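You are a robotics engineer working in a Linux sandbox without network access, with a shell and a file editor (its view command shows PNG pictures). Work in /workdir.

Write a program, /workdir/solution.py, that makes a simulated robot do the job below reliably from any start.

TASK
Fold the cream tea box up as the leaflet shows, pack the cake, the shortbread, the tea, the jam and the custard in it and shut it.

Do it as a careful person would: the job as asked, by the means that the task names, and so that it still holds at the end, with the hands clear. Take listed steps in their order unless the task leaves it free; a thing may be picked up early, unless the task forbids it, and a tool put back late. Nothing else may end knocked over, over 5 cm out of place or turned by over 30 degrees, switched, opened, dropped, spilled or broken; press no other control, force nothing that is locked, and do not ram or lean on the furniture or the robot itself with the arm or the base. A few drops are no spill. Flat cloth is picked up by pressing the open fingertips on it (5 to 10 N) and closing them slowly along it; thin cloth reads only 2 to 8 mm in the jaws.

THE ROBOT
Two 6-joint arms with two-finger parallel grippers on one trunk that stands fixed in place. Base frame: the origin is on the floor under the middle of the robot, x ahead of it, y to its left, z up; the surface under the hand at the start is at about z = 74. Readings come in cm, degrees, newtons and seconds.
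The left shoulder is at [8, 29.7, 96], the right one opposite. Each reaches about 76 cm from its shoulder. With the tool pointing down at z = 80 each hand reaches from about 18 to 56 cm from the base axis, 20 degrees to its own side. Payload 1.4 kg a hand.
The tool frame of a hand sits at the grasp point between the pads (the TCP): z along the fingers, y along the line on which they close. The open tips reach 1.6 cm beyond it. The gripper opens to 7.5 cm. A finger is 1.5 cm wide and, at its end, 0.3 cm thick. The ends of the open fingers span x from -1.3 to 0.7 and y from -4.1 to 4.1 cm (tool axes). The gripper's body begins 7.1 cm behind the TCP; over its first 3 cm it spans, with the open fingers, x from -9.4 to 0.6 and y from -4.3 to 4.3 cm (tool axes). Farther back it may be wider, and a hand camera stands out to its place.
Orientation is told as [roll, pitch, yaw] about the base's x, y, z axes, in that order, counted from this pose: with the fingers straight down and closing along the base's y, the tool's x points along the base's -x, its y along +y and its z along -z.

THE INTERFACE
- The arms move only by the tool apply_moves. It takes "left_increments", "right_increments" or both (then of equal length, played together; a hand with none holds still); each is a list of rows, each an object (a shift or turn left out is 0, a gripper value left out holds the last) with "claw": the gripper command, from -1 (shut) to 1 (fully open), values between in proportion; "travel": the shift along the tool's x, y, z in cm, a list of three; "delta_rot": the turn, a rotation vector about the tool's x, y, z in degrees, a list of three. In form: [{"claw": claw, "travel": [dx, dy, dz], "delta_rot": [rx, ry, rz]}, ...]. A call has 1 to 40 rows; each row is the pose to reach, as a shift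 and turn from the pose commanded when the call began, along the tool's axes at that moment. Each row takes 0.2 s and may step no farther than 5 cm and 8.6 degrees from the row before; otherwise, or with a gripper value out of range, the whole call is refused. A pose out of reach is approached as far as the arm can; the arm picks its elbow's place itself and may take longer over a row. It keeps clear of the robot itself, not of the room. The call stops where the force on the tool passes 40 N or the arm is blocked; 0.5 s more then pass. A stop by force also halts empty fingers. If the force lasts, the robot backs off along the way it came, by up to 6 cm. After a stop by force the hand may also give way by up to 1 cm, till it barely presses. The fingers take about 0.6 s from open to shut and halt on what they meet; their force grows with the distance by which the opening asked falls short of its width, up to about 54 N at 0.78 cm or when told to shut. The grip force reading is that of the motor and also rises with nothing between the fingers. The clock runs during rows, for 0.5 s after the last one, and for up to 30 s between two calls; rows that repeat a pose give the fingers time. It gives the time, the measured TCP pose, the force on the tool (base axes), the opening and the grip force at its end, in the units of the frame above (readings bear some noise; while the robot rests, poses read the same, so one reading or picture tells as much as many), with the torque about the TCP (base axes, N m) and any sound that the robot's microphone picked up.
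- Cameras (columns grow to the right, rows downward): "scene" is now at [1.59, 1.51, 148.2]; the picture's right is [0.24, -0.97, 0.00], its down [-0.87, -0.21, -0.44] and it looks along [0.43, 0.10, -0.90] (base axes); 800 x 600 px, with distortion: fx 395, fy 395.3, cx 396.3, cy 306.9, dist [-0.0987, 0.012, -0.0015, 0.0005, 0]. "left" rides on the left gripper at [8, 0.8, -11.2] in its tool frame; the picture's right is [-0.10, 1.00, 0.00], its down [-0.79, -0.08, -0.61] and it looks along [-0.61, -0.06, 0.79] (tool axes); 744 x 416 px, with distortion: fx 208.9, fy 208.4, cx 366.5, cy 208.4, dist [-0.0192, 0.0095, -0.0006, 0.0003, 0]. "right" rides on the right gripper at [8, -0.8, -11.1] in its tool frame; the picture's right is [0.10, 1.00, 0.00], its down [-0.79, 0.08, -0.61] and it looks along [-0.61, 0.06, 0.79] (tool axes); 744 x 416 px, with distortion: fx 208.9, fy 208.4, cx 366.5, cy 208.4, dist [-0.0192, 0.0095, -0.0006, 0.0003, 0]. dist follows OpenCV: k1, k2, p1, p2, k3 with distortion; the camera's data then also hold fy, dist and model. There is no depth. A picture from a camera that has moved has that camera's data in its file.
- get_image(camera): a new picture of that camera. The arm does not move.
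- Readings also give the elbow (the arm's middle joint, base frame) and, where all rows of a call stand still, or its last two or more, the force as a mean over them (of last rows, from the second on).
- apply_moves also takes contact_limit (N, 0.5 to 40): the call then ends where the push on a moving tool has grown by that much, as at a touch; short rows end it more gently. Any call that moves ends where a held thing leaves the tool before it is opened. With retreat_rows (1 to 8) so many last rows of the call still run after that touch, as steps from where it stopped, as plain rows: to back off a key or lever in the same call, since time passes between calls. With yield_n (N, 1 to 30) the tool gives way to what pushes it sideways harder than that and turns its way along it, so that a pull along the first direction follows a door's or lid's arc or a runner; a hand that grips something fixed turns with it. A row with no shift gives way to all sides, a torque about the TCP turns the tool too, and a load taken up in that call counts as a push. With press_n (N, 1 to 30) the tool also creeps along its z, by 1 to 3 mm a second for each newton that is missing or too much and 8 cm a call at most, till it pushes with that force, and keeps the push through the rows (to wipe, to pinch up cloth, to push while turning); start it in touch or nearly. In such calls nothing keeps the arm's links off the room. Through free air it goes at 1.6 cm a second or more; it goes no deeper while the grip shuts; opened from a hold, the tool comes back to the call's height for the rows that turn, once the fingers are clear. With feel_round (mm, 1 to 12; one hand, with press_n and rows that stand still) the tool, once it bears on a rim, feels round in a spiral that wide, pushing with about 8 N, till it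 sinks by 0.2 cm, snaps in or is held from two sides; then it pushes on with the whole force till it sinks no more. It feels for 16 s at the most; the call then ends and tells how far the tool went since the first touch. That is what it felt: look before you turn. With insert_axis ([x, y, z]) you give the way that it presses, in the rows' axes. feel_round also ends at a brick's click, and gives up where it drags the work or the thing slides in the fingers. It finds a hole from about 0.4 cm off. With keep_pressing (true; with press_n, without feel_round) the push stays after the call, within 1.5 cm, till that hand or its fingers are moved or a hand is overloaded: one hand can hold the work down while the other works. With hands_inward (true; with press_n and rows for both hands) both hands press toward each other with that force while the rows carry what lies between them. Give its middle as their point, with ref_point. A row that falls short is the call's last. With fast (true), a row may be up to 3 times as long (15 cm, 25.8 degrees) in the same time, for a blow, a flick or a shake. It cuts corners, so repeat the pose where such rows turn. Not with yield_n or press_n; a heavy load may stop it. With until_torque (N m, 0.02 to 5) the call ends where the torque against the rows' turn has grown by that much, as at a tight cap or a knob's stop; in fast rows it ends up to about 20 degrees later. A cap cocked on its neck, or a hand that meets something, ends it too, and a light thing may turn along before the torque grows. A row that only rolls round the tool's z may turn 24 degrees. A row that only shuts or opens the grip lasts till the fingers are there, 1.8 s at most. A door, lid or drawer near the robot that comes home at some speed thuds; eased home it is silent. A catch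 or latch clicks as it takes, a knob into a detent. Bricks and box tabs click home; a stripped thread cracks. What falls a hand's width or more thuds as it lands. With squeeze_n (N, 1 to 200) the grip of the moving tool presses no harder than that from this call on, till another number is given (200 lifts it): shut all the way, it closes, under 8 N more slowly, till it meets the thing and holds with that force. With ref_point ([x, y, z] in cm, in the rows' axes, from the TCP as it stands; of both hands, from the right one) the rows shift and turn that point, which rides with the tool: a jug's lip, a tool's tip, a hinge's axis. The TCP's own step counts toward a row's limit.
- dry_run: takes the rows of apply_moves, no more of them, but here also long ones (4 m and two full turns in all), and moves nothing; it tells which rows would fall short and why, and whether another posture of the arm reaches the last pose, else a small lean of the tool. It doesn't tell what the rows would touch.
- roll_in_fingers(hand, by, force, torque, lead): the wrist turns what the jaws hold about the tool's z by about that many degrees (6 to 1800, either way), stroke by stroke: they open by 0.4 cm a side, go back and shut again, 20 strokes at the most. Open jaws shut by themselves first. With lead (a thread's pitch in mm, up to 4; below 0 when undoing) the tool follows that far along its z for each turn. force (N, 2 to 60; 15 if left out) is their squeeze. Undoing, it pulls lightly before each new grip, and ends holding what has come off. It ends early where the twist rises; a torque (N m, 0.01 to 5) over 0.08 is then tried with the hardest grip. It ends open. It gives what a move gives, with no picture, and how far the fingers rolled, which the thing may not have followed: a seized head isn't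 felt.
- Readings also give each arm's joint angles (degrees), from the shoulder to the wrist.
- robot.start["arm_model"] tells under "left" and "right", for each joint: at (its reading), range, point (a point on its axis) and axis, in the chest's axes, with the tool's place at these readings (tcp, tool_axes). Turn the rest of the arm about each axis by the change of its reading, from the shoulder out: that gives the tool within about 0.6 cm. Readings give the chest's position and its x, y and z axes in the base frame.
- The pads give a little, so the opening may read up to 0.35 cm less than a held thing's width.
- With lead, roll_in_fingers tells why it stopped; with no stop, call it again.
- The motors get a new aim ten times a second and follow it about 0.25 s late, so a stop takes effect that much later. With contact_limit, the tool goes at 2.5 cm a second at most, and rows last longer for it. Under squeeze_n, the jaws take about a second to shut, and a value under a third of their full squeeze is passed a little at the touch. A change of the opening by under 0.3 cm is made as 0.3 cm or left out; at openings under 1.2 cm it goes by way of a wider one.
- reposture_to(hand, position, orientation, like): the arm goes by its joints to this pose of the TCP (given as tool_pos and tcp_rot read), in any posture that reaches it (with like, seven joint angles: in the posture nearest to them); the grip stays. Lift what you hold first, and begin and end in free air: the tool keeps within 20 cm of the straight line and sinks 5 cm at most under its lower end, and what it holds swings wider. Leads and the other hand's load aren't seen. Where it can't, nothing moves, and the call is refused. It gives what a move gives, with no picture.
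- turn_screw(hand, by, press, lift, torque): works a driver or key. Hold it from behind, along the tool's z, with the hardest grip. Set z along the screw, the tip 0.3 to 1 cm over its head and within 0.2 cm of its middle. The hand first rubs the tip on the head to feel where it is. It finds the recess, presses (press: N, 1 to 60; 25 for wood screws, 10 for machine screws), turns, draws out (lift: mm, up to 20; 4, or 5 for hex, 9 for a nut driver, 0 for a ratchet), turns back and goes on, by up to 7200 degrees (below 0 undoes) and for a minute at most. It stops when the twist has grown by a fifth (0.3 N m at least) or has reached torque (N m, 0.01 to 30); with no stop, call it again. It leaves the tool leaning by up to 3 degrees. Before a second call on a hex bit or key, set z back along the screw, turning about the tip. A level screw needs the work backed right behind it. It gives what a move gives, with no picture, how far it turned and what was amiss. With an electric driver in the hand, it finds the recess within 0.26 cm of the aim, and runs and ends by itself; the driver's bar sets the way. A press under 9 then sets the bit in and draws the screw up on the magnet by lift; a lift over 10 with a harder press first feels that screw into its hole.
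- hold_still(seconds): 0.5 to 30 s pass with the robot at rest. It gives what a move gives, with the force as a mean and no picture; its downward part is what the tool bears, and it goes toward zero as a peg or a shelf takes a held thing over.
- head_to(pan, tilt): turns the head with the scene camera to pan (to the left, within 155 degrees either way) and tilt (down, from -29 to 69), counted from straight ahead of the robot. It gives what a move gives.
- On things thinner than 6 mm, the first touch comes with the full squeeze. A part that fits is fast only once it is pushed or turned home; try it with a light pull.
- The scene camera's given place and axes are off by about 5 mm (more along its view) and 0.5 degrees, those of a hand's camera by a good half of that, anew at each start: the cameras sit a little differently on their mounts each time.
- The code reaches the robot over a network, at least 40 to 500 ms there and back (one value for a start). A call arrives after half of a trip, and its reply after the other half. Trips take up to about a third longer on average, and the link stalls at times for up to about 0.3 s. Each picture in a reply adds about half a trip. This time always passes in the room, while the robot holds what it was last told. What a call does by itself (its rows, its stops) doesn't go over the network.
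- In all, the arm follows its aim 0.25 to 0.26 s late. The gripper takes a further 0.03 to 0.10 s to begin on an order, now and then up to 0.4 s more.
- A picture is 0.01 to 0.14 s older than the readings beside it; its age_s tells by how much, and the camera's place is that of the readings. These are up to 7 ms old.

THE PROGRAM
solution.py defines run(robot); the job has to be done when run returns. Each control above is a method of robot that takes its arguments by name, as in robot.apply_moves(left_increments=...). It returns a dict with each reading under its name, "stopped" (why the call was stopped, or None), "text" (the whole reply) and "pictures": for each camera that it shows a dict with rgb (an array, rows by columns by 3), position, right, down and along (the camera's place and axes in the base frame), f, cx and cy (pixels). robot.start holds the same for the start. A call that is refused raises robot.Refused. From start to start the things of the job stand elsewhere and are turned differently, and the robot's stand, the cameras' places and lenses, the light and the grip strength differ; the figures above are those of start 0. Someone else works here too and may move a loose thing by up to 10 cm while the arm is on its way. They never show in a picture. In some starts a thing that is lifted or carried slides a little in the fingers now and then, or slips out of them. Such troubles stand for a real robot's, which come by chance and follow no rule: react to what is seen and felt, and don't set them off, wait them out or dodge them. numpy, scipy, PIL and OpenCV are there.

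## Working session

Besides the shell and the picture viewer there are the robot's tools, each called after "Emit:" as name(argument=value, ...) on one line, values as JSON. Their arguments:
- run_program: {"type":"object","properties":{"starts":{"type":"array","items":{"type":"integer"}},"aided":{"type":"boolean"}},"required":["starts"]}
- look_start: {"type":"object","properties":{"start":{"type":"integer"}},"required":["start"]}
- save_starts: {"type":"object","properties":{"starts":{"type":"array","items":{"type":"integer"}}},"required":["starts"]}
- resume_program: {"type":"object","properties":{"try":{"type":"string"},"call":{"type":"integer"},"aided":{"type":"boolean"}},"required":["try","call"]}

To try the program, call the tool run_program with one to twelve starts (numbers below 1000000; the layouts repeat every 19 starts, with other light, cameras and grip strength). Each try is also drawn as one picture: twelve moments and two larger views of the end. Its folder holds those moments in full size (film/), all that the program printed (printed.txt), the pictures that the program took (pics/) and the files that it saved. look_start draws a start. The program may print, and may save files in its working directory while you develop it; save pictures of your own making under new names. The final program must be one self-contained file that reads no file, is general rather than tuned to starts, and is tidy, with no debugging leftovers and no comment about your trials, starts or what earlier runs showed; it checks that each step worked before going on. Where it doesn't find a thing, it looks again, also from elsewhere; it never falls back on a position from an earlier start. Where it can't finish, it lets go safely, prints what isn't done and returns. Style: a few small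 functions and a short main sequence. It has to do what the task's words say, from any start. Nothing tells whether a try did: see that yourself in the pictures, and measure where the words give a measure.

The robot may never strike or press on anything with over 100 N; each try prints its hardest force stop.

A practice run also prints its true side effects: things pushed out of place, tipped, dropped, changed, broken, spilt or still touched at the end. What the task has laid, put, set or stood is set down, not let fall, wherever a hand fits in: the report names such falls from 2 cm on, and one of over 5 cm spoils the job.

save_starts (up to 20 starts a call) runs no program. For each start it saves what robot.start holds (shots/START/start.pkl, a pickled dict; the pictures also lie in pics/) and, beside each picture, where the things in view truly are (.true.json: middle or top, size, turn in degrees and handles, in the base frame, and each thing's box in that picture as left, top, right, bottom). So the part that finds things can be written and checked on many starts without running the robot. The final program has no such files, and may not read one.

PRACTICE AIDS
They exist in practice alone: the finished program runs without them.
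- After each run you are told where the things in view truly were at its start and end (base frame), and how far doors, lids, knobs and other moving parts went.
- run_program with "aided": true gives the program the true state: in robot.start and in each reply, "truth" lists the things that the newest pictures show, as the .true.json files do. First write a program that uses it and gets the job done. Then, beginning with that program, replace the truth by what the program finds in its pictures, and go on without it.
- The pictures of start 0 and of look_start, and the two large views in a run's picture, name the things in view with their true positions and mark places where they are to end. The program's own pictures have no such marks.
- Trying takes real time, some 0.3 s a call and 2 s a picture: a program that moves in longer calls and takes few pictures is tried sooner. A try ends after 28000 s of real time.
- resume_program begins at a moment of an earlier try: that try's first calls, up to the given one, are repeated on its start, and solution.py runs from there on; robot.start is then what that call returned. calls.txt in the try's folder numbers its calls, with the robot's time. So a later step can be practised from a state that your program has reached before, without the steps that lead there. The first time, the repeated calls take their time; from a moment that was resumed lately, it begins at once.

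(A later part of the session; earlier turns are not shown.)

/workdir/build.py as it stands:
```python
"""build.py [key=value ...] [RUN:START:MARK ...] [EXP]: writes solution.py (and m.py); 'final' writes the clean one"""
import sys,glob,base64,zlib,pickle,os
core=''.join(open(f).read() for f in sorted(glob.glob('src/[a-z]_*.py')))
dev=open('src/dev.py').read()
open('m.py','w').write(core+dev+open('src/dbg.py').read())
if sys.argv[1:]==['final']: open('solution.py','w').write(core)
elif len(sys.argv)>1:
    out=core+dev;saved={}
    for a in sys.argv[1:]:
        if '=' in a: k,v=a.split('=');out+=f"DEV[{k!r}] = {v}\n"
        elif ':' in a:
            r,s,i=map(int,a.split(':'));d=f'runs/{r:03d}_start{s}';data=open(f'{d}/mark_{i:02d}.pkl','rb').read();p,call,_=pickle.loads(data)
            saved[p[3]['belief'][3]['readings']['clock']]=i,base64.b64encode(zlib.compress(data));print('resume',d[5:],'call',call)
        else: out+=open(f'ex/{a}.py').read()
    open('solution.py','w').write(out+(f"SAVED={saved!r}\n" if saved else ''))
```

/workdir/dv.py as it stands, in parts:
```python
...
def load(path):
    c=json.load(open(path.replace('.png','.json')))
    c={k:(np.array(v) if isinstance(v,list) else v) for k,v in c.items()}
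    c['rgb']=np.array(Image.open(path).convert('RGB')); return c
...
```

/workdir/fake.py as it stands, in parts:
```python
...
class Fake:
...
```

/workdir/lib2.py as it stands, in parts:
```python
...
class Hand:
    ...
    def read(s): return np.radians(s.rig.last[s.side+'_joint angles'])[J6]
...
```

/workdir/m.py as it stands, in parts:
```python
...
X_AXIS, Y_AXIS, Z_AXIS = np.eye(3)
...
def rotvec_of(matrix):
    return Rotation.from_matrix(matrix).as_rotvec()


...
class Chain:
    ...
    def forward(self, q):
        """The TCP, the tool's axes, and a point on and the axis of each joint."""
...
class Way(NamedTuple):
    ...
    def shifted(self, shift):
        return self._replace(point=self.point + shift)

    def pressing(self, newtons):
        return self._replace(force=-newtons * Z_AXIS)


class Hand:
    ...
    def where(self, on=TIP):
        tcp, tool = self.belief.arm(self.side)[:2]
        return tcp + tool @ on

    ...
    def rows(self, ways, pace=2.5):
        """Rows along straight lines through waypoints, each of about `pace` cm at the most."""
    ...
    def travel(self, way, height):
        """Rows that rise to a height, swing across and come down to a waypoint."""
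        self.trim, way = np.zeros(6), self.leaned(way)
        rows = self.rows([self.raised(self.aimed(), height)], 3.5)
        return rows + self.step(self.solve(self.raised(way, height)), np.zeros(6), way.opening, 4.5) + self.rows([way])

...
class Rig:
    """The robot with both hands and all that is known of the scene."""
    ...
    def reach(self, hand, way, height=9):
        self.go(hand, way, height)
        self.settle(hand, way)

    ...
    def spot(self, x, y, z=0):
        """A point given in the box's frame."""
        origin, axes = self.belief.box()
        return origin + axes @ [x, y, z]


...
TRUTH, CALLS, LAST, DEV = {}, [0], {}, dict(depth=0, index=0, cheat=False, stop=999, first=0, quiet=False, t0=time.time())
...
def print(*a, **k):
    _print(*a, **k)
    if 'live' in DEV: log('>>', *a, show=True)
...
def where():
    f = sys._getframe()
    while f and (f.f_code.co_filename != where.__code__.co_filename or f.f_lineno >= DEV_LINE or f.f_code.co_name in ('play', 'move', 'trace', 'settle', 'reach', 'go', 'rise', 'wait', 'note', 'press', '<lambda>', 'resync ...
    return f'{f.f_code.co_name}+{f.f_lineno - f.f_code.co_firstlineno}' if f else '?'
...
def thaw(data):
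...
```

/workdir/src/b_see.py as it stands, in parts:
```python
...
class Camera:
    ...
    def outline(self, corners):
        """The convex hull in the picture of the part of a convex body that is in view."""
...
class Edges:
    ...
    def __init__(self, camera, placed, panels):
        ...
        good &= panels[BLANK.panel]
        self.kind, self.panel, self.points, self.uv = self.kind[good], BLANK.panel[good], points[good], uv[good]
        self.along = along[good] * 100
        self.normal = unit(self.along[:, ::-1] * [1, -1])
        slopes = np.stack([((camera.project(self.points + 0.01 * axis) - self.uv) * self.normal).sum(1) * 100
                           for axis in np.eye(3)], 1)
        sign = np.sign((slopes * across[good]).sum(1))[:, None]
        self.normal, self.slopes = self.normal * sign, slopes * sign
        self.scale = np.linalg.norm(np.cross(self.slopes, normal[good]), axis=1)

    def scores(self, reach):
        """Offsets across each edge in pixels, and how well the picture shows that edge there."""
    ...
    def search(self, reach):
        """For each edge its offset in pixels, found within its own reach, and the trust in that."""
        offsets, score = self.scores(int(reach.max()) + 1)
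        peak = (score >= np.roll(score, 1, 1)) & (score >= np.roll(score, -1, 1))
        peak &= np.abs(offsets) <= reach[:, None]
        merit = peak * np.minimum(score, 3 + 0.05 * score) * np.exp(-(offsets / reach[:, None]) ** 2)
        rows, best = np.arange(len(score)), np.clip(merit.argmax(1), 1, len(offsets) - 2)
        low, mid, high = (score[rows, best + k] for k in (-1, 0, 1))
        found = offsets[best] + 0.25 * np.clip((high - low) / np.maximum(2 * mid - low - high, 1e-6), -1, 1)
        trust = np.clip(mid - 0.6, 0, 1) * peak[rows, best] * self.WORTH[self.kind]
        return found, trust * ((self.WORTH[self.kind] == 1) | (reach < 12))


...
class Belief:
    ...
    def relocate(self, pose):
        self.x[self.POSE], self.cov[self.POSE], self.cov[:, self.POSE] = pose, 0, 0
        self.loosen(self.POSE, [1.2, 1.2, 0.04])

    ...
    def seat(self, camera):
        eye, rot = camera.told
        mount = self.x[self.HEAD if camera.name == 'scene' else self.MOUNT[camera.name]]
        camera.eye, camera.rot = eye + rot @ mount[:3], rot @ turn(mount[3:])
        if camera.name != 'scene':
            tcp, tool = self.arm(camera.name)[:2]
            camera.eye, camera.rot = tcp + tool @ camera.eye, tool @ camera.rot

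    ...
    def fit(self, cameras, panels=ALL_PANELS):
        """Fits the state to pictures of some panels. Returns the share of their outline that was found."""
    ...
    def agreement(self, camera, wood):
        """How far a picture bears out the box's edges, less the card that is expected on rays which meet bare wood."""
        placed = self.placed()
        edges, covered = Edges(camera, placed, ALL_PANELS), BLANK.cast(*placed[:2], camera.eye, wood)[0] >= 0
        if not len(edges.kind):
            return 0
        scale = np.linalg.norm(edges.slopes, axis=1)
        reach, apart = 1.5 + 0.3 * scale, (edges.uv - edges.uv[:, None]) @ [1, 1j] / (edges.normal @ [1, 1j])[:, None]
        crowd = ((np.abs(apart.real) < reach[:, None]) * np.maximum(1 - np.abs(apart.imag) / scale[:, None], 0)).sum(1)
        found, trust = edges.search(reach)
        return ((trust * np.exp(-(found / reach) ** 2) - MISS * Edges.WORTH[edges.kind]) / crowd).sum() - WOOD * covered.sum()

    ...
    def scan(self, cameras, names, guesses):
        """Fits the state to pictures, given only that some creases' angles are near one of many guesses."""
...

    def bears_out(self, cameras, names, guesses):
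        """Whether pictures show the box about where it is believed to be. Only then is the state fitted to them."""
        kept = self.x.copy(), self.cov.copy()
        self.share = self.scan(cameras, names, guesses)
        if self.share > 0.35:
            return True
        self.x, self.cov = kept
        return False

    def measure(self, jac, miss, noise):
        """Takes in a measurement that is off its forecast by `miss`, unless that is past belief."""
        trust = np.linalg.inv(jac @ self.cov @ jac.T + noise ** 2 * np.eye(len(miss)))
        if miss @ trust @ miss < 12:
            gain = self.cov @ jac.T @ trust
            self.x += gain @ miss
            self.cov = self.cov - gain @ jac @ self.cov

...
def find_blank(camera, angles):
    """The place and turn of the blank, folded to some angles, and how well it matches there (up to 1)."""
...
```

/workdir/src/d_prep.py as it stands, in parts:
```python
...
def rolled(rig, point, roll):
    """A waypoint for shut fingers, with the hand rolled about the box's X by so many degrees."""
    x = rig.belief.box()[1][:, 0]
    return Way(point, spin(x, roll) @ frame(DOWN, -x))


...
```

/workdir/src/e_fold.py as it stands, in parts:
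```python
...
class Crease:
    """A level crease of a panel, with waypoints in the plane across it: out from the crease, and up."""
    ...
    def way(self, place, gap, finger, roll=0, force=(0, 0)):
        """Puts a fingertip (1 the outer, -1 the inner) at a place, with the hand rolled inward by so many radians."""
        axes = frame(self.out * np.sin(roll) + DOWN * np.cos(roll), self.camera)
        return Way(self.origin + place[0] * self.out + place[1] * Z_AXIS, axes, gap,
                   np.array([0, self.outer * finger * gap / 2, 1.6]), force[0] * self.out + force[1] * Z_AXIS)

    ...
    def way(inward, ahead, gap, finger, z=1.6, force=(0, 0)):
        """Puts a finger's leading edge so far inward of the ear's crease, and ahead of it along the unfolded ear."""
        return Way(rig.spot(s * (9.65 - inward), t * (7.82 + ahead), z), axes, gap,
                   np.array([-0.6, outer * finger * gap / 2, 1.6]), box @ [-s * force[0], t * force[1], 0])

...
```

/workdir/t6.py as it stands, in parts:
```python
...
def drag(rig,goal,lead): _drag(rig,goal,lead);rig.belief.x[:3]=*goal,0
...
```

```bash
cd /workdir && awk '$1>=326 && $1<=357' runs/067_start9/moves.log | cut -c1-200 | sed 's/\.\]/]/g;s/\. / /g'; echo; awk '$1>=418 && $1<=443' runs/067_start9/moves.log | cut -c1-200| sed 's/\.\]/]/g;s/\. / /g'; echo;  awk '$1>=378 && $1<=395' runs/067_start4/moves.log | cut -c1-200| sed 's/\.\]/]/g;s/\. / /g'
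```

```text
327 scoop_front+4 l aim [0 17.6 2.8] tips [-0 20.5 0.3] [-0.1 14.9 5.1] F [1 0 1] w 7.36 0.0 |
328 scoop_front+4 l aim [0 17.2 2.2] tips [0.2 20.1 -0] [0.2 14.5 4.7] F [-5 3 3] w 7.36 0.0 |
329 scoop_front+5 l aim [0 14.5 2.2] tips [0.4 17.8 -0] [0.5 12.2 4.7] F [-4 4 4] w 7.36 0.3 | top:10
330 scoop_front+6 l aim [0 6.8 10] tips [0.1 9.4 9] [0.1 5.2 10.7] F [-5 5 0] w 4.55 0.8 | front:69 top:20 inner:10 RFE:86
331 scoop_front+9 l aim [0 4 9.3] tips [0.2 5.9 8.8] [0.2 1.7 10.6] F [-3 6 1] w 4.55 0.7 | front:91 top:22 LFE:93 RFE:93
332 scoop_front+9 l aim [0 2.8 6.8] tips [0.1 4.4 7.3] [0.2 0.3 9.2] F [-0 2 7] w 4.53 0.0 | top:47 inner:16 LFE:98 RFE:100
334 scoop_front+11 l aim [0 12.1 13] tips [0.4 13.4 11.8] [0.4 9.2 13.6] F [-1 0 -3] w 4.53 0.1 | front:51 top:25 inner:6 LFE:87
339 roll_front+12 l aim [-0 17.7 9.6] tips [0 20.7 9.1] [0 14.7 9.1] F [6 -4 -1] w 6.03 0.1 | RFE:82
340 roll_front+12 l aim [-0 17.7 9.6] tips [0.1 20.7 9.5] [0.1 14.7 9.5] F [-0 -1 -2] w 6.03 0.0 |
341 roll_front+13 l aim [0 15.5 8.9] tips [0.4 18.4 9.9] [0.5 12.3 10] F [-5 5 -0] w 6.03 0.0 |
342 roll_front+13 l aim [0 13 9.6] tips [-0.1 15.9 9.4] [-0.1 9.9 9.4] F [-6 4 0] w 6.03 0.1 |
343 roll_front+13 l aim [0 10.5 9.7] tips [-0.2 13.5 9.7] [-0.2 7.5 9.7] F [-7 5 -1] w 6.03 0.0 |
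344 roll_front+14 l aim [0 9.2 9] tips [-0.5 12.8 8] [-0.4 6.8 7.8] F [-6 6 -1] w 6.03 0.1 |
345 roll_front+14 l aim [0 8.2 8.1] tips [-0.3 11.6 7.8] [-0.3 5.6 7.7] F [-5 5 0] w 6.05 0.3 | front:56
346 roll_front+14 l aim [0 7.5 7] tips [-0.1 10.8 7.1] [-0.1 4.7 7.1] F [-6 9 1] w 6.05 0.8 | front:60 RS:82
347 roll_front+14 l aim [0 7.1 5.8] tips [0.1 10.4 6.2] [0.1 4.4 6.2] F [0 0 3] w 6.05 0.4 | front:64 RFE:84
348 roll_front+14 l aim [0 6.7 4.6] tips [0.1 10.5 5.5] [0.1 5 5.3] F [-1 5 8] w 5.5 2.3 |
349 roll_front+14 l aim [0 6.7 3.4] tips [0 11 5] [0 6.1 4.7] F [2 6 13] w 4.9 3.5 | front:54 top:35 RFE:82
350 roll_front+14 l aim [0 6.8 2.6] tips [-0.3 10.4 2.9] [-0.3 6.5 2.6] F [5 3 12] w 3.91 4.9 | front:63 top:29 RFE:84
351 roll_front+14 l aim [0 7.1 2] tips [-0.2 10.4 2.9] [-0.2 7.4 2.7] F [6 -0 11] w 3.01 3.5 |
352 lock_tabs+5 l aim [0 7.8 1.6] tips [-0.1 7.9 3.5] F [1 2 7] w 0.37 4.9 | front:89 top:8 inner:-1 LFE:89 RFE:89
353 lock_tabs+7 l aim [-0 7.8 0.5] tips [-0.2 7.8 3.1] F [-2 6 27] w 0.25 16.5 | top:4
354 lock_tabs+7 l aim [-0.1 8 3.5] tips [-0.1 8 3.5] F [-2 1 4] w 0.25 17.4 |
355 let_go+7 l aim [-0.1 8 12] tips [-0.7 7.9 9.7] [-0.7 6.1 9.7] F [-4 6 -2] w 1.73 0.7 | [38 -11.6 0] TILT 9 z 75.4 front:77 top:16 inner:3 back:8 LFE:87 RFE:87
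356 let_go+7 r aim [-2.8 -6.8 12] tips [-2.3 -6.1 12.8] [-2.4 -7.3 12] F [-1 -1 -3] w 1.47 0.0 | [37.8 -14.7 0] TILT 2 z 74.4 front:62 top:19 back:2 RFE:83
357 inspect+2 l aim [-0.1 8 12] tips [-1 7.7 10.1] [-1 6 10.1] F [-3 5 -3] w 1.7 0.1 | TILT 2 z 74.4

418 hold+7 r aim [-3.2 -2.9 12] tips [-3 -2.2 12.7] [-2.9 -3.4 11.9] F [0 -1 -2] w 1.47 0.1 | LS:86
421 hold+7 r aim [-2.5 -6.8 0.3] tips [-2.3 -7 0.1] F [0 -1 20] w 0.0 39.5 |
423 roll_front+12 l aim [-0 16 10.6] tips [0.2 19 10.6] [0.2 13 10.6] F [-0 -1 1] w 6.0 0.0 |
424 roll_front+13 l aim [0 13.8 9.3] tips [-0.2 17 9.3] [-0.2 11 9.2] F [-6 6 -0] w 6.0 0.0 |
425 roll_front+13 l aim [0 11.8 9.5] tips [0.1 14.9 9.6] [0.1 8.9 9.6] F [-7 7 -1] w 6.0 0.0 | front:64 top:40 RFE:84
426 roll_front+13 l aim [0 9.8 9.3] tips [0.1 12.7 9.4] [0.1 6.7 9.4] F [-6 8 0] w 6.0 0.0 | front:75 top:45 RFE:86
427 roll_front+14 l aim [0 9.2 8.9] tips [-0.3 12.8 7.6] [-0.3 6.8 7.6] F [7 -6 2] w 5.98 0.0 | front:73 top:61 inner:11
428 roll_front+14 l aim [0 8.2 8] tips [-0.3 11.4 8.1] [-0.3 5.5 8.2] F [-7 8 -0] w 5.98 0.0 | front:84 top:50 inner:8 LFE:89 RFE:88
429 roll_front+14 l aim [0 7.5 6.8] tips [-0.3 10.4 7] [-0.3 4.4 7.3] F [6 -5 2] w 5.98 0.0 | front:88 top:57 inner:14 LFE:91 RFE:94
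430 roll_front+14 l aim [0 7.1 5.7] tips [-0.1 9.9 6.3] [-0.1 3.9 6.5] F [-6 9 3] w 5.98 0.1 | front:91 top:65 LFE:96 RS:84 RFE:98
431 roll_front+14 l aim [0 6.7 4.4] tips [-0.1 9.1 4.8] [-0.1 3.8 5.1] F [6 -4 6] w 5.38 0.1 | top:81 inner:19 RS:88 RFE:96
432 roll_front+14 l aim [0 6.7 3.3] tips [0 8.7 3.2] [0 4 3.5] F [0 -2 7] w 4.78 0.5 | top:98 inner:24 LFE:93 RS:90 RFE:93
434 roll_front+14 l aim [0 6.8 2.6] tips [0.2 8.1 2.8] [0.2 4.4 3] F [-5 3 6] w 3.7 1.2 | inner:32 LFE:91 RFE:91
435 roll_front+14 l aim [0 7.1 2] tips [0.3 8.2 1.2] [0.3 5.5 1.3] F [5 -8 4] w 2.69 2.2 | inner:59
436 lock_tabs+5 l aim [0 7.8 1.7] tips [0.2 8.3 1.1] [0.2 5.8 1.2] F [-8 6 1] w 2.55 6.8 | inner:61 LFE:90
437 lock_tabs+5 l aim [-0 7.8 1.5] tips [0.3 8.2 1.1] [0.3 5.8 1.2] F [-5 3 4] w 2.44 13.3 | [38.5 -15 0] front:89 top:96 inner:64
438 lock_tabs+5 l aim [-0 7.8 1.5] tips [0.3 8.2 1.1] [0.3 6.7 1.2] F [-6 5 4] w 1.45 22.5 | top:72 inner:100
439 lock_tabs+5 l aim [-0 7.8 1] tips [0.3 8.1 1.2] [0.3 7.2 1.2] F [5 -7 8] w 0.87 29.9 | front:90 top:71 inner:109
440 lock_tabs+7 l aim [-0 7.8 0.5] tips [0.1 8.1 0.7] [0.1 7.2 0.7] F [3 -4 20] w 0.92 17.7 | top:80 inner:100
441 lock_tabs+7 l aim [-0 7.8 0.5] tips [0.1 8.2 0.4] [0.1 7.2 0.4] F [-1 -0 25] w 0.92 17.5 |
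442 lock_tabs+7 l aim [0.1 7.6 0.2] tips [0.1 8 0.2] [0.1 7.1 0.2] F [-4 6 2] w 0.92 13.5 | top:81 inner:99
443 let_go+7 l aim [-1.9 9.8 12] tips [-1.8 11.6 9.6] [-1.7 9.1 9.6] F [-0 -1 -3] w 2.46 0.0 | [38 -13.9 3] front:90 inner:98

378 roll_front+13 l aim [-0 15.5 9] tips [0.1 18.5 9.6] [0.1 12.4 9.6] F [-5 5 0] w 6.03 0.1 | front:53
379 roll_front+13 l aim [-0 13 9.6] tips [0.1 16 9.8] [0.1 10 9.8] F [-6 5 0] w 6.01 0.1 | front:65 top:25
380 roll_front+13 l aim [-0 10.5 9.6] tips [0.1 13.5 9.6] [0.1 7.5 9.6] F [-5 6 -0] w 6.01 0.0 | front:79 RFE:88
381 roll_front+14 l aim [-0 9.2 9] tips [-0.3 12.8 8.4] [-0.3 6.7 8.3] F [-4 6 1] w 6.01 0.0 | front:85 top:31 inner:14
382 roll_front+14 l aim [-0 8.2 8.1] tips [-0.3 11.5 7.8] [-0.3 5.5 7.7] F [-6 8 1] w 6.01 0.0 | front:91 top:37 inner:16 LFE:95 RFE:96
383 roll_front+14 l aim [-0 7.5 7] tips [-0.2 11 7.2] [-0.2 5 7.1] F [-7 10 2] w 6.0 0.1 | top:44 inner:19 LFE:102 RFE:103
384 roll_front+14 l aim [-0 7.1 5.8] tips [-0.3 10.6 6.5] [-0.3 4.6 6.4] F [-5 8 6] w 6.0 0.1 | top:52 inner:24 LFE:104 RFE:105
385 roll_front+14 l aim [-0 6.7 4.6] tips [-0.3 9.9 6.1] [-0.3 4.6 6] F [-6 12 11] w 5.38 0.0 | top:50 inner:32 RFE:104
386 roll_front+14 l aim [-0 6.7 3.4] tips [-0.3 9.3 5.6] [-0.3 4.6 5.6] F [-1 6 16] w 4.68 0.1 | top:45 inner:45
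387 roll_front+14 l aim [-0 6.8 2.6] tips [-0.4 8.6 5.4] [-0.4 4.6 5.5] F [2 3 20] w 4.0 0.0 | inner:50
388 roll_front+14 l aim [-0 7.1 2] tips [-0.4 7.9 5] [-0.4 4.9 5.1] F [0 3 20] w 3.01 0.1 | top:39 inner:62 LFE:101 RFE:101
389 lock_tabs+5 l aim [-0 7.8 1.6] tips [-0.2 7.9 5.1] [-0.2 5.1 5.3] F [4 -3 17] w 2.81 5.1 |
390 lock_tabs+5 l aim [-0 7.8 1.4] tips [-0.3 7.9 5.1] [-0.3 5.5 5.2] F [0 1 19] w 2.34 12.0 | top:37 inner:68
391 lock_tabs+5 l aim [-0 7.8 1.4] tips [-0.3 7.9 5.1] [-0.3 6.8 5.1] F [-1 3 18] w 1.05 26.4 | front:91 top:38 inner:97 LFE:92 RS:85 RFE:92
392 lock_tabs+5 l aim [-0 7.8 1] tips [-0.4 7.8 5] [-0.4 6.8 5] F [1 1 24] w 0.97 28.8 | top:36 inner:102
393 lock_tabs+7 l aim [-0.3 7.5 5.3] tips [-0.3 8 5.3] [-0.3 7 5.3] F [0 1 4] w 0.99 16.3 | inner:103
394 let_go+7 l aim [-0.3 7.5 12] tips [-0.8 8.3 9.1] [-0.8 5.8 9.1] F [-1 1 -2] w 2.49 0.0 | front:53 top:26 inner:57 LFE:87 RFE:84
395 let_go+7 r aim [-2.5 -6.8 12] tips [-1.8 -6 12.7] [-1.8 -7.2 11.9] F [0 -0 -2] w 1.53 0.0 |
```

```bash
cd /workdir && python3 - <<'E'
from fake import *
s=pickle.load(open('shots/5/start.pkl','rb'));DEV['quiet']=True
def off(rig,h,way):
    h.travel(way.pressing(0).shifted(Z_AXIS),9);r=h.rows([way])[-1];p,R=h.chain.forward(h.aim)[:2]
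    print(way.point.round(),way.force,'offset',(r[0]-p).round(1),round(np.linalg.norm(r[0]-p),1),'rot',np.degrees(np.linalg.norm(rotvec_of(R.T@r[1]))).round())
rig=Rig(Fake(s));rig.belief.x[:3]=45.4,-22,np.radians(-48);h=rig.left
off(rig,h,rolled(rig,rig.spot(-5,11,.3),-20)._replace(force=np.array([-6,4,-16])))
rig.belief.x[:3]=39,-11,0
for f in (12,20,28): off(rig,h,Crease(rig,'front').way((-.35,.3),0,0,force=(0,-f)))
off(rig,h,rolled(rig,rig.spot(-2.5,11,.3),-20).pressing(20))
rig.belief.x[:3]=39,-1,0
off(rig,h,rolled(rig,rig.spot(-2.1,-9.3,.3),-22).pressing(28))
E
for s in 9 10 4; do grep -n "S:" runs/067_start$s/moves.log | grep -v look | sed -E 's/^[0-9]+:([0-9]+) ([a-z_]+)\+.*\|/\1 \2/' | grep -oE "^[0-9]+|[LR]S:[-0-9]+" | tr '\n' ' ' | cut -c1-900; echo; done; awk '$1>=585 && $1<=597' runs/067_start9/moves.log | cut -c1-200| sed 's/\.\]/]/g;s/\. / /g'
```

```text
[ 50. -11.  74.] [ -6   4 -16] offset [ -8.8   6.4 -11.2] 15.6 rot 23.0
[39. -3. 74.] [  0.   0. -12.] offset [-1.7  1.9 -4.8] 5.4 rot 6.0
[39. -3. 74.] [  0.   0. -20.] offset [-2.7  3.1 -7.1] 8.2 rot 9.0
[39. -3. 74.] [  0.   0. -28.] offset [-3.8  4.4 -9.4] 11.0 rot 12.0
[36.  0. 74.] [ -0.  -0. -20.] offset [-3.7  4.4 -6.1] 8.3 rot 11.0
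[ 37. -10.  74.] [ -0.  -0. -28.] offset [ -5.6   8.3 -11. ] 14.8 rot 21.0
180 LS:48 181 LS:21 188 LS:55 189 LS:78 190 LS:91 191 LS:97 192 LS:126 193 LS:135 194 LS:138 196 LS:85 222 RS:5 234 RS:41 235 RS:10 236 RS:12 245 RS:62 246 RS:75 247 RS:91 248 RS:98 249 RS:127 250 RS:136 251 RS:140 253 RS:87 260 LS:92 261 LS:88 263 LS:85 264 LS:80 265 LS:87 278 RS:90 280 RS:89 282 RS:86 284 RS:83 291 LS:81 300 LS:91 301 LS:81 304 LS:83 307 LS:81 314 RS:91 317 RS:88 322 RS:83 346 RS:82 365 LS:90 418 LS:86 430 RS:84 431 RS:88 432 RS:90 452 LS:89 

226 LS:49 227 LS:19 234 LS:59 235 LS:75 236 LS:91 237 LS:99 238 LS:128 239 LS:136 240 LS:138 242 LS:84 274 RS:52 275 RS:21 285 RS:65 286 RS:80 287 RS:89 288 RS:97 289 RS:123 290 RS:136 291 RS:140 293 RS:88 300 LS:91 301 LS:86 303 LS:83 304 LS:80 305 LS:85 316 RS:91 319 RS:89 323 RS:84 330 LS:78 338 LS:88 339 LS:81 343 LS:83 345 LS:81 351 RS:91 354 RS:88 356 RS:91 357 RS:87 359 RS:83 408 LS:91 438 LS:84 

210 LS:2 219 LS:46 220 LS:19 229 LS:62 230 LS:82 231 LS:92 232 LS:98 233 LS:134 234 LS:136 235 LS:138 237 LS:84 270 RS:44 271 RS:11 272 RS:14 280 RS:65 281 RS:76 282 RS:86 283 RS:92 284 RS:117 285 RS:136 286 RS:139 288 RS:86 295 LS:92 296 LS:88 298 LS:83 299 LS:79 300 LS:86 313 RS:90 315 RS:88 317 RS:84 319 RS:83 326 LS:80 333 LS:90 334 LS:82 347 RS:91 350 RS:87 355 RS:82 391 RS:85 415 RS:86 419 RS:88 429 RS:86 432 RS:88 433 RS:84 434 RS:82 

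586 hold+7 l aim [-2.5 -0 1.5] tips [-2.1 -0.4 1.6] F [-3 3 1] w 0.0 39.6 | [35.9 -0.6 -1]
587 hold+7 l aim [-2.5 0 1.5] tips [-2 -0.5 1.8] F [-3 2 2] w 0.0 39.6 |
588 hold+7 l aim [-2.5 0 1.5] tips [-2.5 0 1.5] F [0 -0 2] w 0.0 39.4 |
589 hold+7 l aim [-2.5 0 0.3] tips [-3.1 0.5 -0.1] F [-1 2 23] w 0.0 39.2 |
591 lift_lid+10 r aim [-0 -32.2 5.3] tips [0.1 -30.6 6.3] [0.1 -33.8 4] F [-2 1 2] w 3.96 0.0 |
592 lift_lid+11 r aim [-0 -30.3 2.5] tips [-0 -28.5 3.7] [0 -31.7 1.4] F [-0 -0 1] w 3.96 0.0 |
593 lift_lid+12 r aim [-0 -30.3 2.5] tips [0.2 -29.9 2.6] F [1 -1 3] w 0.25 10.9 | flap:54
594 lift_lid+13 r aim [0 -16 21] tips [0.4 -15.3 20.1] F [1 0 -5] w 0.3 11.7 | back:24 lid:51 flap:36
595 lift_lid+14 r aim [-0 -29.9 13.2] tips [0.8 -28.5 13.9] [0.8 -31.4 13] F [-1 1 -1] w 3.04 0.0 | [35.9 -0.7 -2] back:5 flap:47 LBE:81
```

```bash
cd /workdir && f(){ awk -v a=$2 -v b=$3 '$1>=a && $1<=b' runs/067_start$1/moves.log | cut -c1-170 | sed 's/\.\]/]/g;s/\. / /g'; echo; }; f 9 126 132; f 9 163 167; f 9 219 224; f 9 232 236; f 4 207 212; f 5 252 257; grep -E "RW|LW" runs/067_start9/moves.log | grep -oE "^[0-9]+|[LR]W:[-0-9]+" | tr '\n' ' '
```

```text
126 pry+11 l aim [-2.3 16 1.4] tips [-2.3 19.9 1.2] [-2.4 12.4 1.4] F [0 -1 -2] w 7.5 0.1 |
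127 pry+11 l aim [-2.3 16 0.2] tips [-2.3 20.1 -0.3] [-2.4 12.6 -0.2] F [1 -2 21] w 7.5 0.0 |
128 pry+12 l aim [-2.3 15.8 0.2] tips [-2.4 19.2 -0.3] [-2.5 12.9 -0.1] F [-2 2 19] w 6.35 2.8 |
129 pry+14 l aim [-2.6 14.9 2] tips [-3 16.6 2.7] [-2.6 13.3 0.3] F [-2 -0 14] w 4.07 0.2 | top:4
130 pry+16 l aim [-2.3 16 0.2] tips [-2.6 20.9 -0.1] [-2.5 13.5 -0] F [2 1 16] w 7.43 0.1 |
131 pry+17 l aim [-2.3 16 8] tips [-1.5 19.9 7.8] [-1.5 12.4 8.1] F [0 1 -2] w 7.45 0.1 |

163 pry+11 l aim [-2.3 16 0.2] tips [-2.6 20 -0.3] [-2.6 12.5 -0.1] F [2 -2 21] w 7.5 0.1 |
164 pry+12 l aim [-2.3 15.7 0.2] tips [-2.6 19 -0.3] [-2.6 12.7 -0.1] F [-2 2 19] w 6.33 1.7 |
165 pry+14 l aim [-2.5 14.9 1.9] tips [-2.8 17.6 3.4] [-2.7 13.3 0.4] F [5 -5 17] w 5.31 11.9 | top:29 inner:18
166 pry+16 l aim [-2.3 16 0.2] tips [-2.7 21.1 0] [-2.6 13.6 -0] F [3 1 17] w 7.47 0.0 | top:7 inner:2
167 pry+17 l aim [-2.3 16 8] tips [-1.9 20.1 7.5] [-1.9 12.6 7.8] F [0 0 -3] w 7.5 0.1 |

219 pry+11 r aim [-11.9 -4.5 1.4] tips [-15.6 -4.5 1.4] [-8.1 -4.5 1.6] F [-0 -0 1] w 7.5 0.1 |
220 pry+11 r aim [-11.9 -4.5 0.2] tips [-16 -4.9 -0.1] [-8.5 -4.8 0.1] F [-1 1 19] w 7.5 0.0 |
221 pry+12 r aim [-11.6 -4.5 0.2] tips [-15 -4.9 -0] [-8.8 -4.8 0.1] F [-4 0 19] w 6.28 0.1 |
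222 pry+14 r aim [-10.7 -4.5 2.3] tips [-11.5 -4.7 2.7] [-8.8 -4.7 0.5] F [-1 -0 14] w 3.59 0.0 | RS:5
223 pry+16 r aim [-11.9 -4.5 0.2] tips [-16.4 -4.8 0.1] [-9 -4.7 0.1] F [-0 1 12] w 7.47 0.0 |
224 pry+17 r aim [-11.9 -4.5 8] tips [-15.2 -3.8 8.1] [-7.7 -3.7 8.5] F [0 0 -2] w 7.47 0.0 |

232 pry+11 r aim [-11.8 -4.5 0.2] tips [-15.9 -4.8 -0.1] [-8.4 -4.8 0.1] F [-2 1 21] w 7.47 0.1 |
233 pry+12 r aim [-11.6 -4.5 0.2] tips [-15 -4.8 -0] [-8.8 -4.8 0.1] F [-3 2 19] w 6.26 0.1 |
234 pry+14 r aim [-10.8 -4.5 2.1] tips [-13.6 -4.7 3.5] [-9.6 -4.8 0.5] F [-9 -2 6] w 5.04 1.1 | RS:41
235 pry+16 r aim [-11.8 -4.5 0.2] tips [-17.5 -6.4 0.4] [-10 -6.5 0.1] F [-1 1 18] w 7.47 0.0 | RS:10
236 pry+17 r aim [-11.8 -4.5 8] tips [-14.9 -4 8] [-7.4 -4.2 8.4] F [1 -1 -2] w 7.5 0.1 | RS:12

208 pry+11 r aim [11.9 -4.5 0.2] tips [8.1 -4.3 0.2] [15.5 -4.3 -0] F [1 0 23] w 7.48 0.0 |
209 pry+12 r aim [11.6 -4.5 0.2] tips [8.3 -4.3 0.3] [14.9 -4.3 0.1] F [5 2 18] w 6.61 16.5 |
210 pry+14 r aim [10.6 -4.5 2.4] tips [8.5 -4.6 0.2] [10.7 -4.6 2.1] F [-1 1 14] w 2.85 0.0 | LS:2
211 pry+16 r aim [11.9 -4.5 0.2] tips [8.6 -4.5 0.3] [16.1 -4.5 0.2] F [-2 -0 18] w 7.46 0.0 |
212 pry+17 r aim [11.9 -4.5 8] tips [8.6 -4.3 7.9] [16.1 -4.2 7.7] F [-0 -0 -2] w 7.47 0.0 |

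252 pry+11 l aim [-2.3 16 1.4] tips [-2.4 19.7 1.3] [-2.4 12.3 1.5] F [-1 1 -1] w 7.49 0.1 |
253 pry+11 l aim [-2.3 16 0.2] tips [-2.8 19.8 -0.3] [-2.8 12.4 -0.1] F [1 1 21] w 7.47 0.1 |
254 pry+12 l aim [-2.3 15.8 0.2] tips [-2.8 19.1 -0.3] [-2.8 12.7 -0.1] F [-3 2 19] w 6.43 8.8 |
255 pry+14 l aim [-2.7 14.9 2] tips [-3.1 16.1 2.6] [-2.6 12.8 0.4] F [3 -4 15] w 4.03 0.1 | top:5
256 pry+16 l aim [-2.3 16 0.2] tips [-3 20.4 -0.2] [-2.8 13 -0.1] F [2 1 17] w 7.45 0.1 |
257 pry+17 l aim [-2.3 16 8] tips [-2 19.8 7.7] [-2 12.4 8] F [-0 0 -2] w 7.47 0.0 |

507 RW:51 508 RW:22 RW:22 518 RW:60 519 RW:76 520 RW:84 521 RW:97 522 RW:114 523 RW:145 524 RW:169 526 RW:103 RW:103 556 LW:7 LW:7 564 LW:10 565 LW:46 566 LW:22 LW:22 573 LW:48 574 LW:72 575 LW:89 576 LW:92 577 LW:120 578 LW:144 579 LW:170 581 LW:104 LW:104 
```

```bash
cd /workdir && f(){ awk -v a=$2 -v b=$3 '$1>=a && $1<=b' runs/067_start$1/moves.log | cut -c1-170 | sed 's/\.\]/]/g;s/\. / /g'; echo; }; f 9 190 196; f 9 248 253; f 9 521 526; f 9 258 268; ls ex runs | tr '\n' ' ' | cut -c1-1500
```

```text
190 crease_over+15 r aim [7.7 -4.5 4] tips [6.3 -4.7 4] [9.3 -4.7 4] F [9 1 -1] w 3.01 1.9 | LS:91
191 crease_over+15 r aim [7 -4.5 3.9] tips [5.8 -4.7 3.9] [8.9 -4.7 4] F [8 1 -1] w 3.04 2.0 | LS:97
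192 crease_over+16 r aim [5.8 -4.5 3.3] tips [4 -4.6 3.3] [7 -4.6 3.3] F [8 -0 0] w 3.01 1.4 | LS:126
193 crease_over+16 r aim [5.1 -4.5 2.6] tips [3.6 -4.6 2.9] [6.6 -4.6 2.9] F [8 -0 2] w 3.01 1.3 | LS:135
194 crease_over+16 r aim [4.5 -4.5 1.7] tips [3.5 -4.5 2.6] [6.5 -4.5 2.7] F [4 -1 11] w 3.01 1.2 | LS:138 LFE:-4 LBE:-4
196 crease_over+18 r aim [9.7 -4.5 8.1] tips [7.5 -3.7 8.1] [10.5 -3.7 8.1] F [-0 -0 -2] w 2.99 0.1 | LS:85 LFE:-0 LBE:-0

248 crease_over+15 r aim [-7 -4.5 3.9] tips [-8.7 -4.6 3.8] [-5.7 -4.6 3.8] F [-8 -1 4] w 3.01 2.3 | RS:98
249 crease_over+16 r aim [-5.8 -4.5 3.3] tips [-6.9 -4.5 3.2] [-3.9 -4.5 3.2] F [-6 -2 4] w 2.99 1.2 | RS:127
250 crease_over+16 r aim [-5.1 -4.5 2.6] tips [-6.4 -4.5 2.8] [-3.5 -4.5 2.8] F [-6 -1 7] w 2.99 1.4 | RS:136
251 crease_over+16 r aim [-4.5 -4.5 1.7] tips [-6.3 -4.5 2.6] [-3.3 -4.5 2.6] F [-7 -1 13] w 3.01 1.5 | RS:140 RFE:-5 RBE:-5
253 crease_over+18 r aim [-9.7 -4.5 8.1] tips [-9.9 -3.7 7.9] [-6.9 -3.7 8] F [0 -0 -2] w 2.97 0.1 | RS:87 RFE:-10 RBE:-10

521 crease_over+15 r aim [-6.8 -24.3 3.1] tips [-8.5 -24.4 3.2] [-5.5 -24.5 3.1] F [-9 0 3] w 3.01 1.9 | RW:97
522 crease_over+16 r aim [-5.8 -24.3 2.6] tips [-7.6 -24.4 2.7] [-4.6 -24.4 2.7] F [-8 -1 5] w 2.99 1.9 | RW:114
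523 crease_over+16 r aim [-5.1 -24.3 1.8] tips [-6.4 -24.4 1.7] [-3.4 -24.4 1.7] F [-6 -1 5] w 2.99 1.5 | RW:145
524 crease_over+16 r aim [-4.7 -24.3 0.8] tips [-6 -24.4 0.6] [-3 -24.4 0.6] F [-4 -0 4] w 2.99 0.6 | RW:169
526 crease_over+18 r aim [-9.2 -24.3 8.2] tips [-9.3 -23.7 8.2] [-6.3 -23.7 8.4] F [-0 -1 -1] w 2.97 0.1 | RW:103

258 swing_ear+17 r aim [9.7 -13 1.3] tips [7.2 -13 1.3] [12.3 -13 1.3] F [0 -0 1] w 5.13 0.0 |
259 swing_ear+18 r aim [5.4 -12.6 1.3] tips [3.5 -12.5 1.1] [7.6 -12.6 1.1] F [5 -2 -2] w 4.05 0.2 | LBE:27
260 swing_ear+18 r aim [3.1 -10 1.3] tips [1 -10 1.3] [5.1 -10 1.3] F [4 -2 -2] w 4.03 0.3 | TILT 1 z 74.3 LS:92 LBE:73
261 swing_ear+18 r aim [3.2 -7.2 1.3] tips [1.4 -7.2 1.5] [5.4 -7.2 1.5] F [-4 -2 2] w 4.03 0.0 | TILT 1 z 74.3 LS:88 LBE:111
262 swing_ear+19 r aim [10.4 -14.3 1.3] tips [8.3 -14.2 1.7] [13.4 -14.3 1.8] F [-4 1 1] w 5.13 0.1 | LBE:55
263 swing_ear+21 r aim [9.7 -8.8 1.3] tips [5.8 -8.6 0.9] [12.3 -8.6 0.7] F [6 -2 -2] w 6.53 0.1 | LS:85 LBE:92
264 swing_ear+21 r aim [9.6 -6.8 1.3] tips [6.6 -6.9 1.2] [13.4 -6.9 1.3] F [5 -1 -1] w 6.83 0.0 | LS:80 LBE:115
265 swing_ear+21 r aim [8.8 -4.7 1.3] tips [8 -5.3 1.5] [10.2 -5.3 1.6] F [-6 -1 1] w 2.14 0.2 | LS:87 LBE:150
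267 swing_ear+23 r aim [9.3 -11.8 7.7] tips [6.2 -12 7.9] [13.2 -12 8.1] F [-1 1 -2] w 7.04 0.1 | LBE:85

ex: e1.py e10.py e11.py e12.py e13.py e14.py e15.py e16.py e17.py e18.py e19.py e2.py e20.py e3.py e4.py e5.py e6.py e7.py e8.py e9.py  runs: 002_start6 003_start6 004_start12 005_start12 006_start12 007_start12 008_start12 009_start12 010_start12 011_start12 012_start12 013_start12 014_start12 015_start12 016_start12 017_start9 018_start9 019_start9 020_start9 021_start9 022_start9 023_start9 024_start9 025_start9 026_start9 027_start9 028_start9 029_start9 030_start9 031_start9 032_start9 033_start9 034_start9 035_start9 036_start9 037_start9 038_start9 039_start9 040_start9 041_start9 042_start9 043_start9 044_start9 045_start9 046_start9 047_start9 048_start9 049_start9 050_start9 051_start9 052_start9 053_start9 054_start9 055_start9 056_start9 057_start9 058_start9 059_start9 060_start9 061_start9 062_start10 062_start14 062_start16 062_start3 062_start4 062_start5 063_start10 063_start4 063_start5 063_start9 064_start9 065_start10 065_start4 065_start5 065_start9 066_start10 066_start4 066_start5 066_start9 067_start10 067_start4 067_start5 067_start9 
```

```bash
cd /workdir && cat > t16.py <<'E'
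from m import *
import glob,sys
np.set_printoptions(precision=2)
for d in sorted(glob.glob('runs/067_*')):
    D={'left':{},'right':{}}
    for f in sorted(glob.glob(d+'/shot_*.pkl')+glob.glob(d+'/mark_*.pkl')):
        fr=pickle.load(open(f,'rb'))[2] if 'shot' in f else open(f,'rb').read()
        rig,c,_=thaw(fr)
        for h in rig.hands:
            if not h.torque.any() and not h.lost and h.drag.any(): D[h.side].setdefault(tuple(h.command.round(5)),(np.degrees(h.command-rig.belief.joints[h.side]),h.drag,np.degrees(h.aim)))
    for s in D:
        E,G,Q=(np.array(x) for x in zip(*D[s].values()));out=[]
        for j in range(6):
            A=np.c_[np.ones(len(E)),G[:,j]];c=np.linalg.lstsq(A,E[:,j],rcond=None)[0];out.append((*c,np.std(E[:,j]-A@c)))
        o=np.array(out).T;print(d[9:],s[0],len(E),'sag',o[0],'fric',o[1],'res',o[2])
E
python3 t16.py
```

```text
start10 l 36 sag [ 0.09  0.11 -0.22 -0.05  0.09  0.03] fric [0.01 1.29 0.75 0.59 0.53 0.68] res [0.27 0.41 0.46 0.45 0.27 0.25]
start10 r 21 sag [-0.03 -0.04 -0.09  0.03  0.03  0.03] fric [0.16 1.05 0.71 0.69 0.67 0.82] res [0.17 0.35 0.38 0.32 0.25 0.24]
start4 l 32 sag [ 0.09 -0.1   0.05 -0.15  0.2   0.  ] fric [0.05 1.2  0.74 0.65 0.18 0.81] res [0.2  0.33 0.32 0.23 0.39 0.2 ]
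start4 r 24 sag [ 0.08 -0.06 -0.12  0.14  0.14  0.14] fric [0.24 0.96 0.62 0.65 0.33 0.66] res [0.13 0.22 0.18 0.38 0.43 0.28]
start5 l 27 sag [ 0.05  0.17 -0.31  0.13 -0.06 -0.03] fric [0.09 1.15 0.64 0.39 0.51 0.76] res [0.2  0.4  0.46 0.28 0.22 0.2 ]
start5 r 14 sag [-0.02  0.16 -0.07  0.13  0.08  0.01] fric [0.15 1.17 0.65 0.59 0.59 0.69] res [0.11 0.3  0.39 0.28 0.27 0.22]
start9 l 30 sag [ 0.1  -0.4   0.22 -0.03 -0.03  0.21] fric [0.15 1.04 0.43 0.46 0.51 0.78] res [0.32 0.57 0.67 0.29 0.34 0.33]
start9 r 36 sag [ 0.04 -0.02 -0.07 -0.02  0.16  0.09] fric [0.23 1.   0.69 0.67 0.48 0.65] res [0.15 0.26 0.3  0.3  0.43 0.25]
```

```bash
cd /workdir && python3 - <<'E'
s=open('src/b_see.py').read()
s=s.replace('''        self.scale = np.linalg.norm(np.cross(self.slopes, normal[good]), axis=1)
''','''        self.scale = np.linalg.norm(np.cross(self.slopes, normal[good]), axis=1)
        self.apart = (self.uv - self.uv[:, None]) @ [1, 1j] / (self.normal @ [1, 1j])[:, None]
''')
s=s.replace('''        peak &= np.abs(offsets) <= reach[:, None]
''','''        rival = (np.abs(self.apart.imag) < 0.5 * np.linalg.norm(self.along, axis=1)[:, None]) & (self.kind == self.OUTLINE)
        halfway = 0.5 * self.apart.real * rival * (self.kind != self.OUTLINE)[:, None]
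        low, high = (np.minimum(reach, np.where(k * halfway > 0.5, k * halfway, 99).min(1)) for k in (-1, 1))
        peak &= (-low[:, None] <= offsets) & (offsets <= high[:, None])
''').replace('''"""For each edge its offset in pixels, found within its own reach, and the trust in that."""''','''"""For each edge its offset in pixels and the trust in that. Inner edges keep away from the outline."""''')
s=s.replace("reach, apart = 1.5 + 0.3 * scale, (edges.uv - edges.uv[:, None]) @ [1, 1j] / (edges.normal @ [1, 1j])[:, None]","reach, apart = 1.5 + 0.3 * scale, edges.apart")
a=s.index('    def bears_out(');b=s.index('    def measure(')
s=s[:a]+'''    def bears_out(self, cameras, names, guesses):
        """Fits the state to pictures, the head's first, seeking the box anew if it fits badly. False if that fails too."""
        before = self.x.copy(), self.cov.copy()
        fits = [(0.35, *before)]
        for anew in (False, True):
            self.x, self.cov = (part.copy() for part in before)
            if anew:
                self.seat(cameras[0])
                self.relocate(find_blank(cameras[0], self.x[self.ANGLES])[0])
            fits.append((self.scan(cameras, names, guesses) - 0.05 * anew, self.x, self.cov))
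            if fits[-1][0] > 0.75:
                break
        self.share, self.x, self.cov = max(fits, key=lambda fit: fit[0])
        return self.share > 0.35

'''+s[b:]
open('src/b_see.py','w').write(s)
E
python3 build.py; cat t14.py; (OMP_NUM_THREADS=1 python3 t14.py 067_start9 | cut -c1-170 > v/o1.txt) & (OMP_NUM_THREADS=1 python3 t14.py 067_start10 | cut -c1-170 > v/o2.txt); wait; cat v/o1.txt v/o2.txt
```

```text
"""t14.py GLOB...: redo saved looks and compare with the truth"""
from m import *
from m import _look
import sys
from multiprocessing import Pool
def one(f):
    rig,names,guesses,pics=load_look(f);b=rig.belief
    if not names: return None
    if names==FRONT: guesses=FRONT_SHAPES
    if names==LID: guesses=LID_SHAPES
    it=iter(pics);rig.picture=lambda n:b.view(*next(it));t=time.time();redo(rig,names,guesses)
    bad=abs(sum(tang(n)-b.angle(n) for n in names))>5 or abs(tang(names[0])-b.angle(names[0]))>5
    return bad,' '.join(map(str,[f[5:].replace('start','').replace('/look','')[:-4],f'{b.share:.2f} {time.time()-t:.1f}s',*compare(rig,names)[2:]]))
fs=[f for g in sys.argv[1:] if g!='-a' for f in sorted(glob.glob(f'runs/{g}/look_*.pkl'))]
np.set_printoptions(precision=1)
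with Pool(2) as p: rs=[r for r in p.map(one,fs) if r]
for bad,t in rs:
    if bad or '-a' in sys.argv: print('!' if bad else ' ',t)
print(sum(r[0] for r in rs),'of',len(rs))
! 067_9_0256 0.83 3.2s [0.6 0.7 0.6] RS:87/70 RFE:-10/2 RBE:-10?/3
! 067_9_0361 0.81 20.7s [0.7 0.8 1.2] front:50/51 top:18/13 inner:4/3 RS:81/71
! 067_9_0391 0.46 17.7s [0.7 4.9 1. ] front:51/85 top:20/82 inner:6/54 RS:81/71
! 067_9_0529 0.82 3.2s [0.5 0.6 0.8] RW:103/97
! 067_9_0598 0.61 9.7s [0.4 0.9 0.7] top:81/68 back:5/18 lid:51?/-1
! 067_9_0607 0.77 2.6s [0.4 0.6 1. ] back:3/13 lid:18?/0 flap:44/54
! 067_9_0617 0.71 7.1s [0.4 1.  0.7] back:3/13 lid:15?/1
! 067_9_0625 0.75 1.8s [0.4 0.6 1. ] back:3/12 lid:16?/2 flap:46/54
! 067_9_0635 0.71 6.5s [0.4 0.9 0.9] back:2/11 lid:16?/3
9 of 30
! 067_10_0296 0.83 3.1s [-0.8 -0.  -0.1] RS:88/69 RFE:-12/2 RBE:-12?/1
! 067_10_0400 0.75 20.4s [-0.8  0.1 -0. ] front:51/51 top:18/13 inner:4/3
! 067_10_0460 0.58 16.5s [-0.9  4.3 -0.1] front:33/77 top:39/83 inner:6/55
! 067_10_0483 0.50 9.4s [-0.9  4.6 -0.2] front:33/79 top:39/85 inner:6/58 LFE:89?/75
! 067_10_0532 0.52 13.4s [-0.9  5.2 -0.9] front:24/80 top:46/75 inner:6/50 LFE:89?/76 RS:82/70
! 067_10_0552 0.53 7.8s [-0.9  5.2 -0.8] front:23/79 top:46/83 inner:6/55 LFE:89?/75 RS:82/70
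! 067_10_0578 0.52 8.1s [-0.9  5.1 -0.9] front:23/80 top:49/83 inner:6/55 LFE:89?/78 RS:82/71
7 of 19
```

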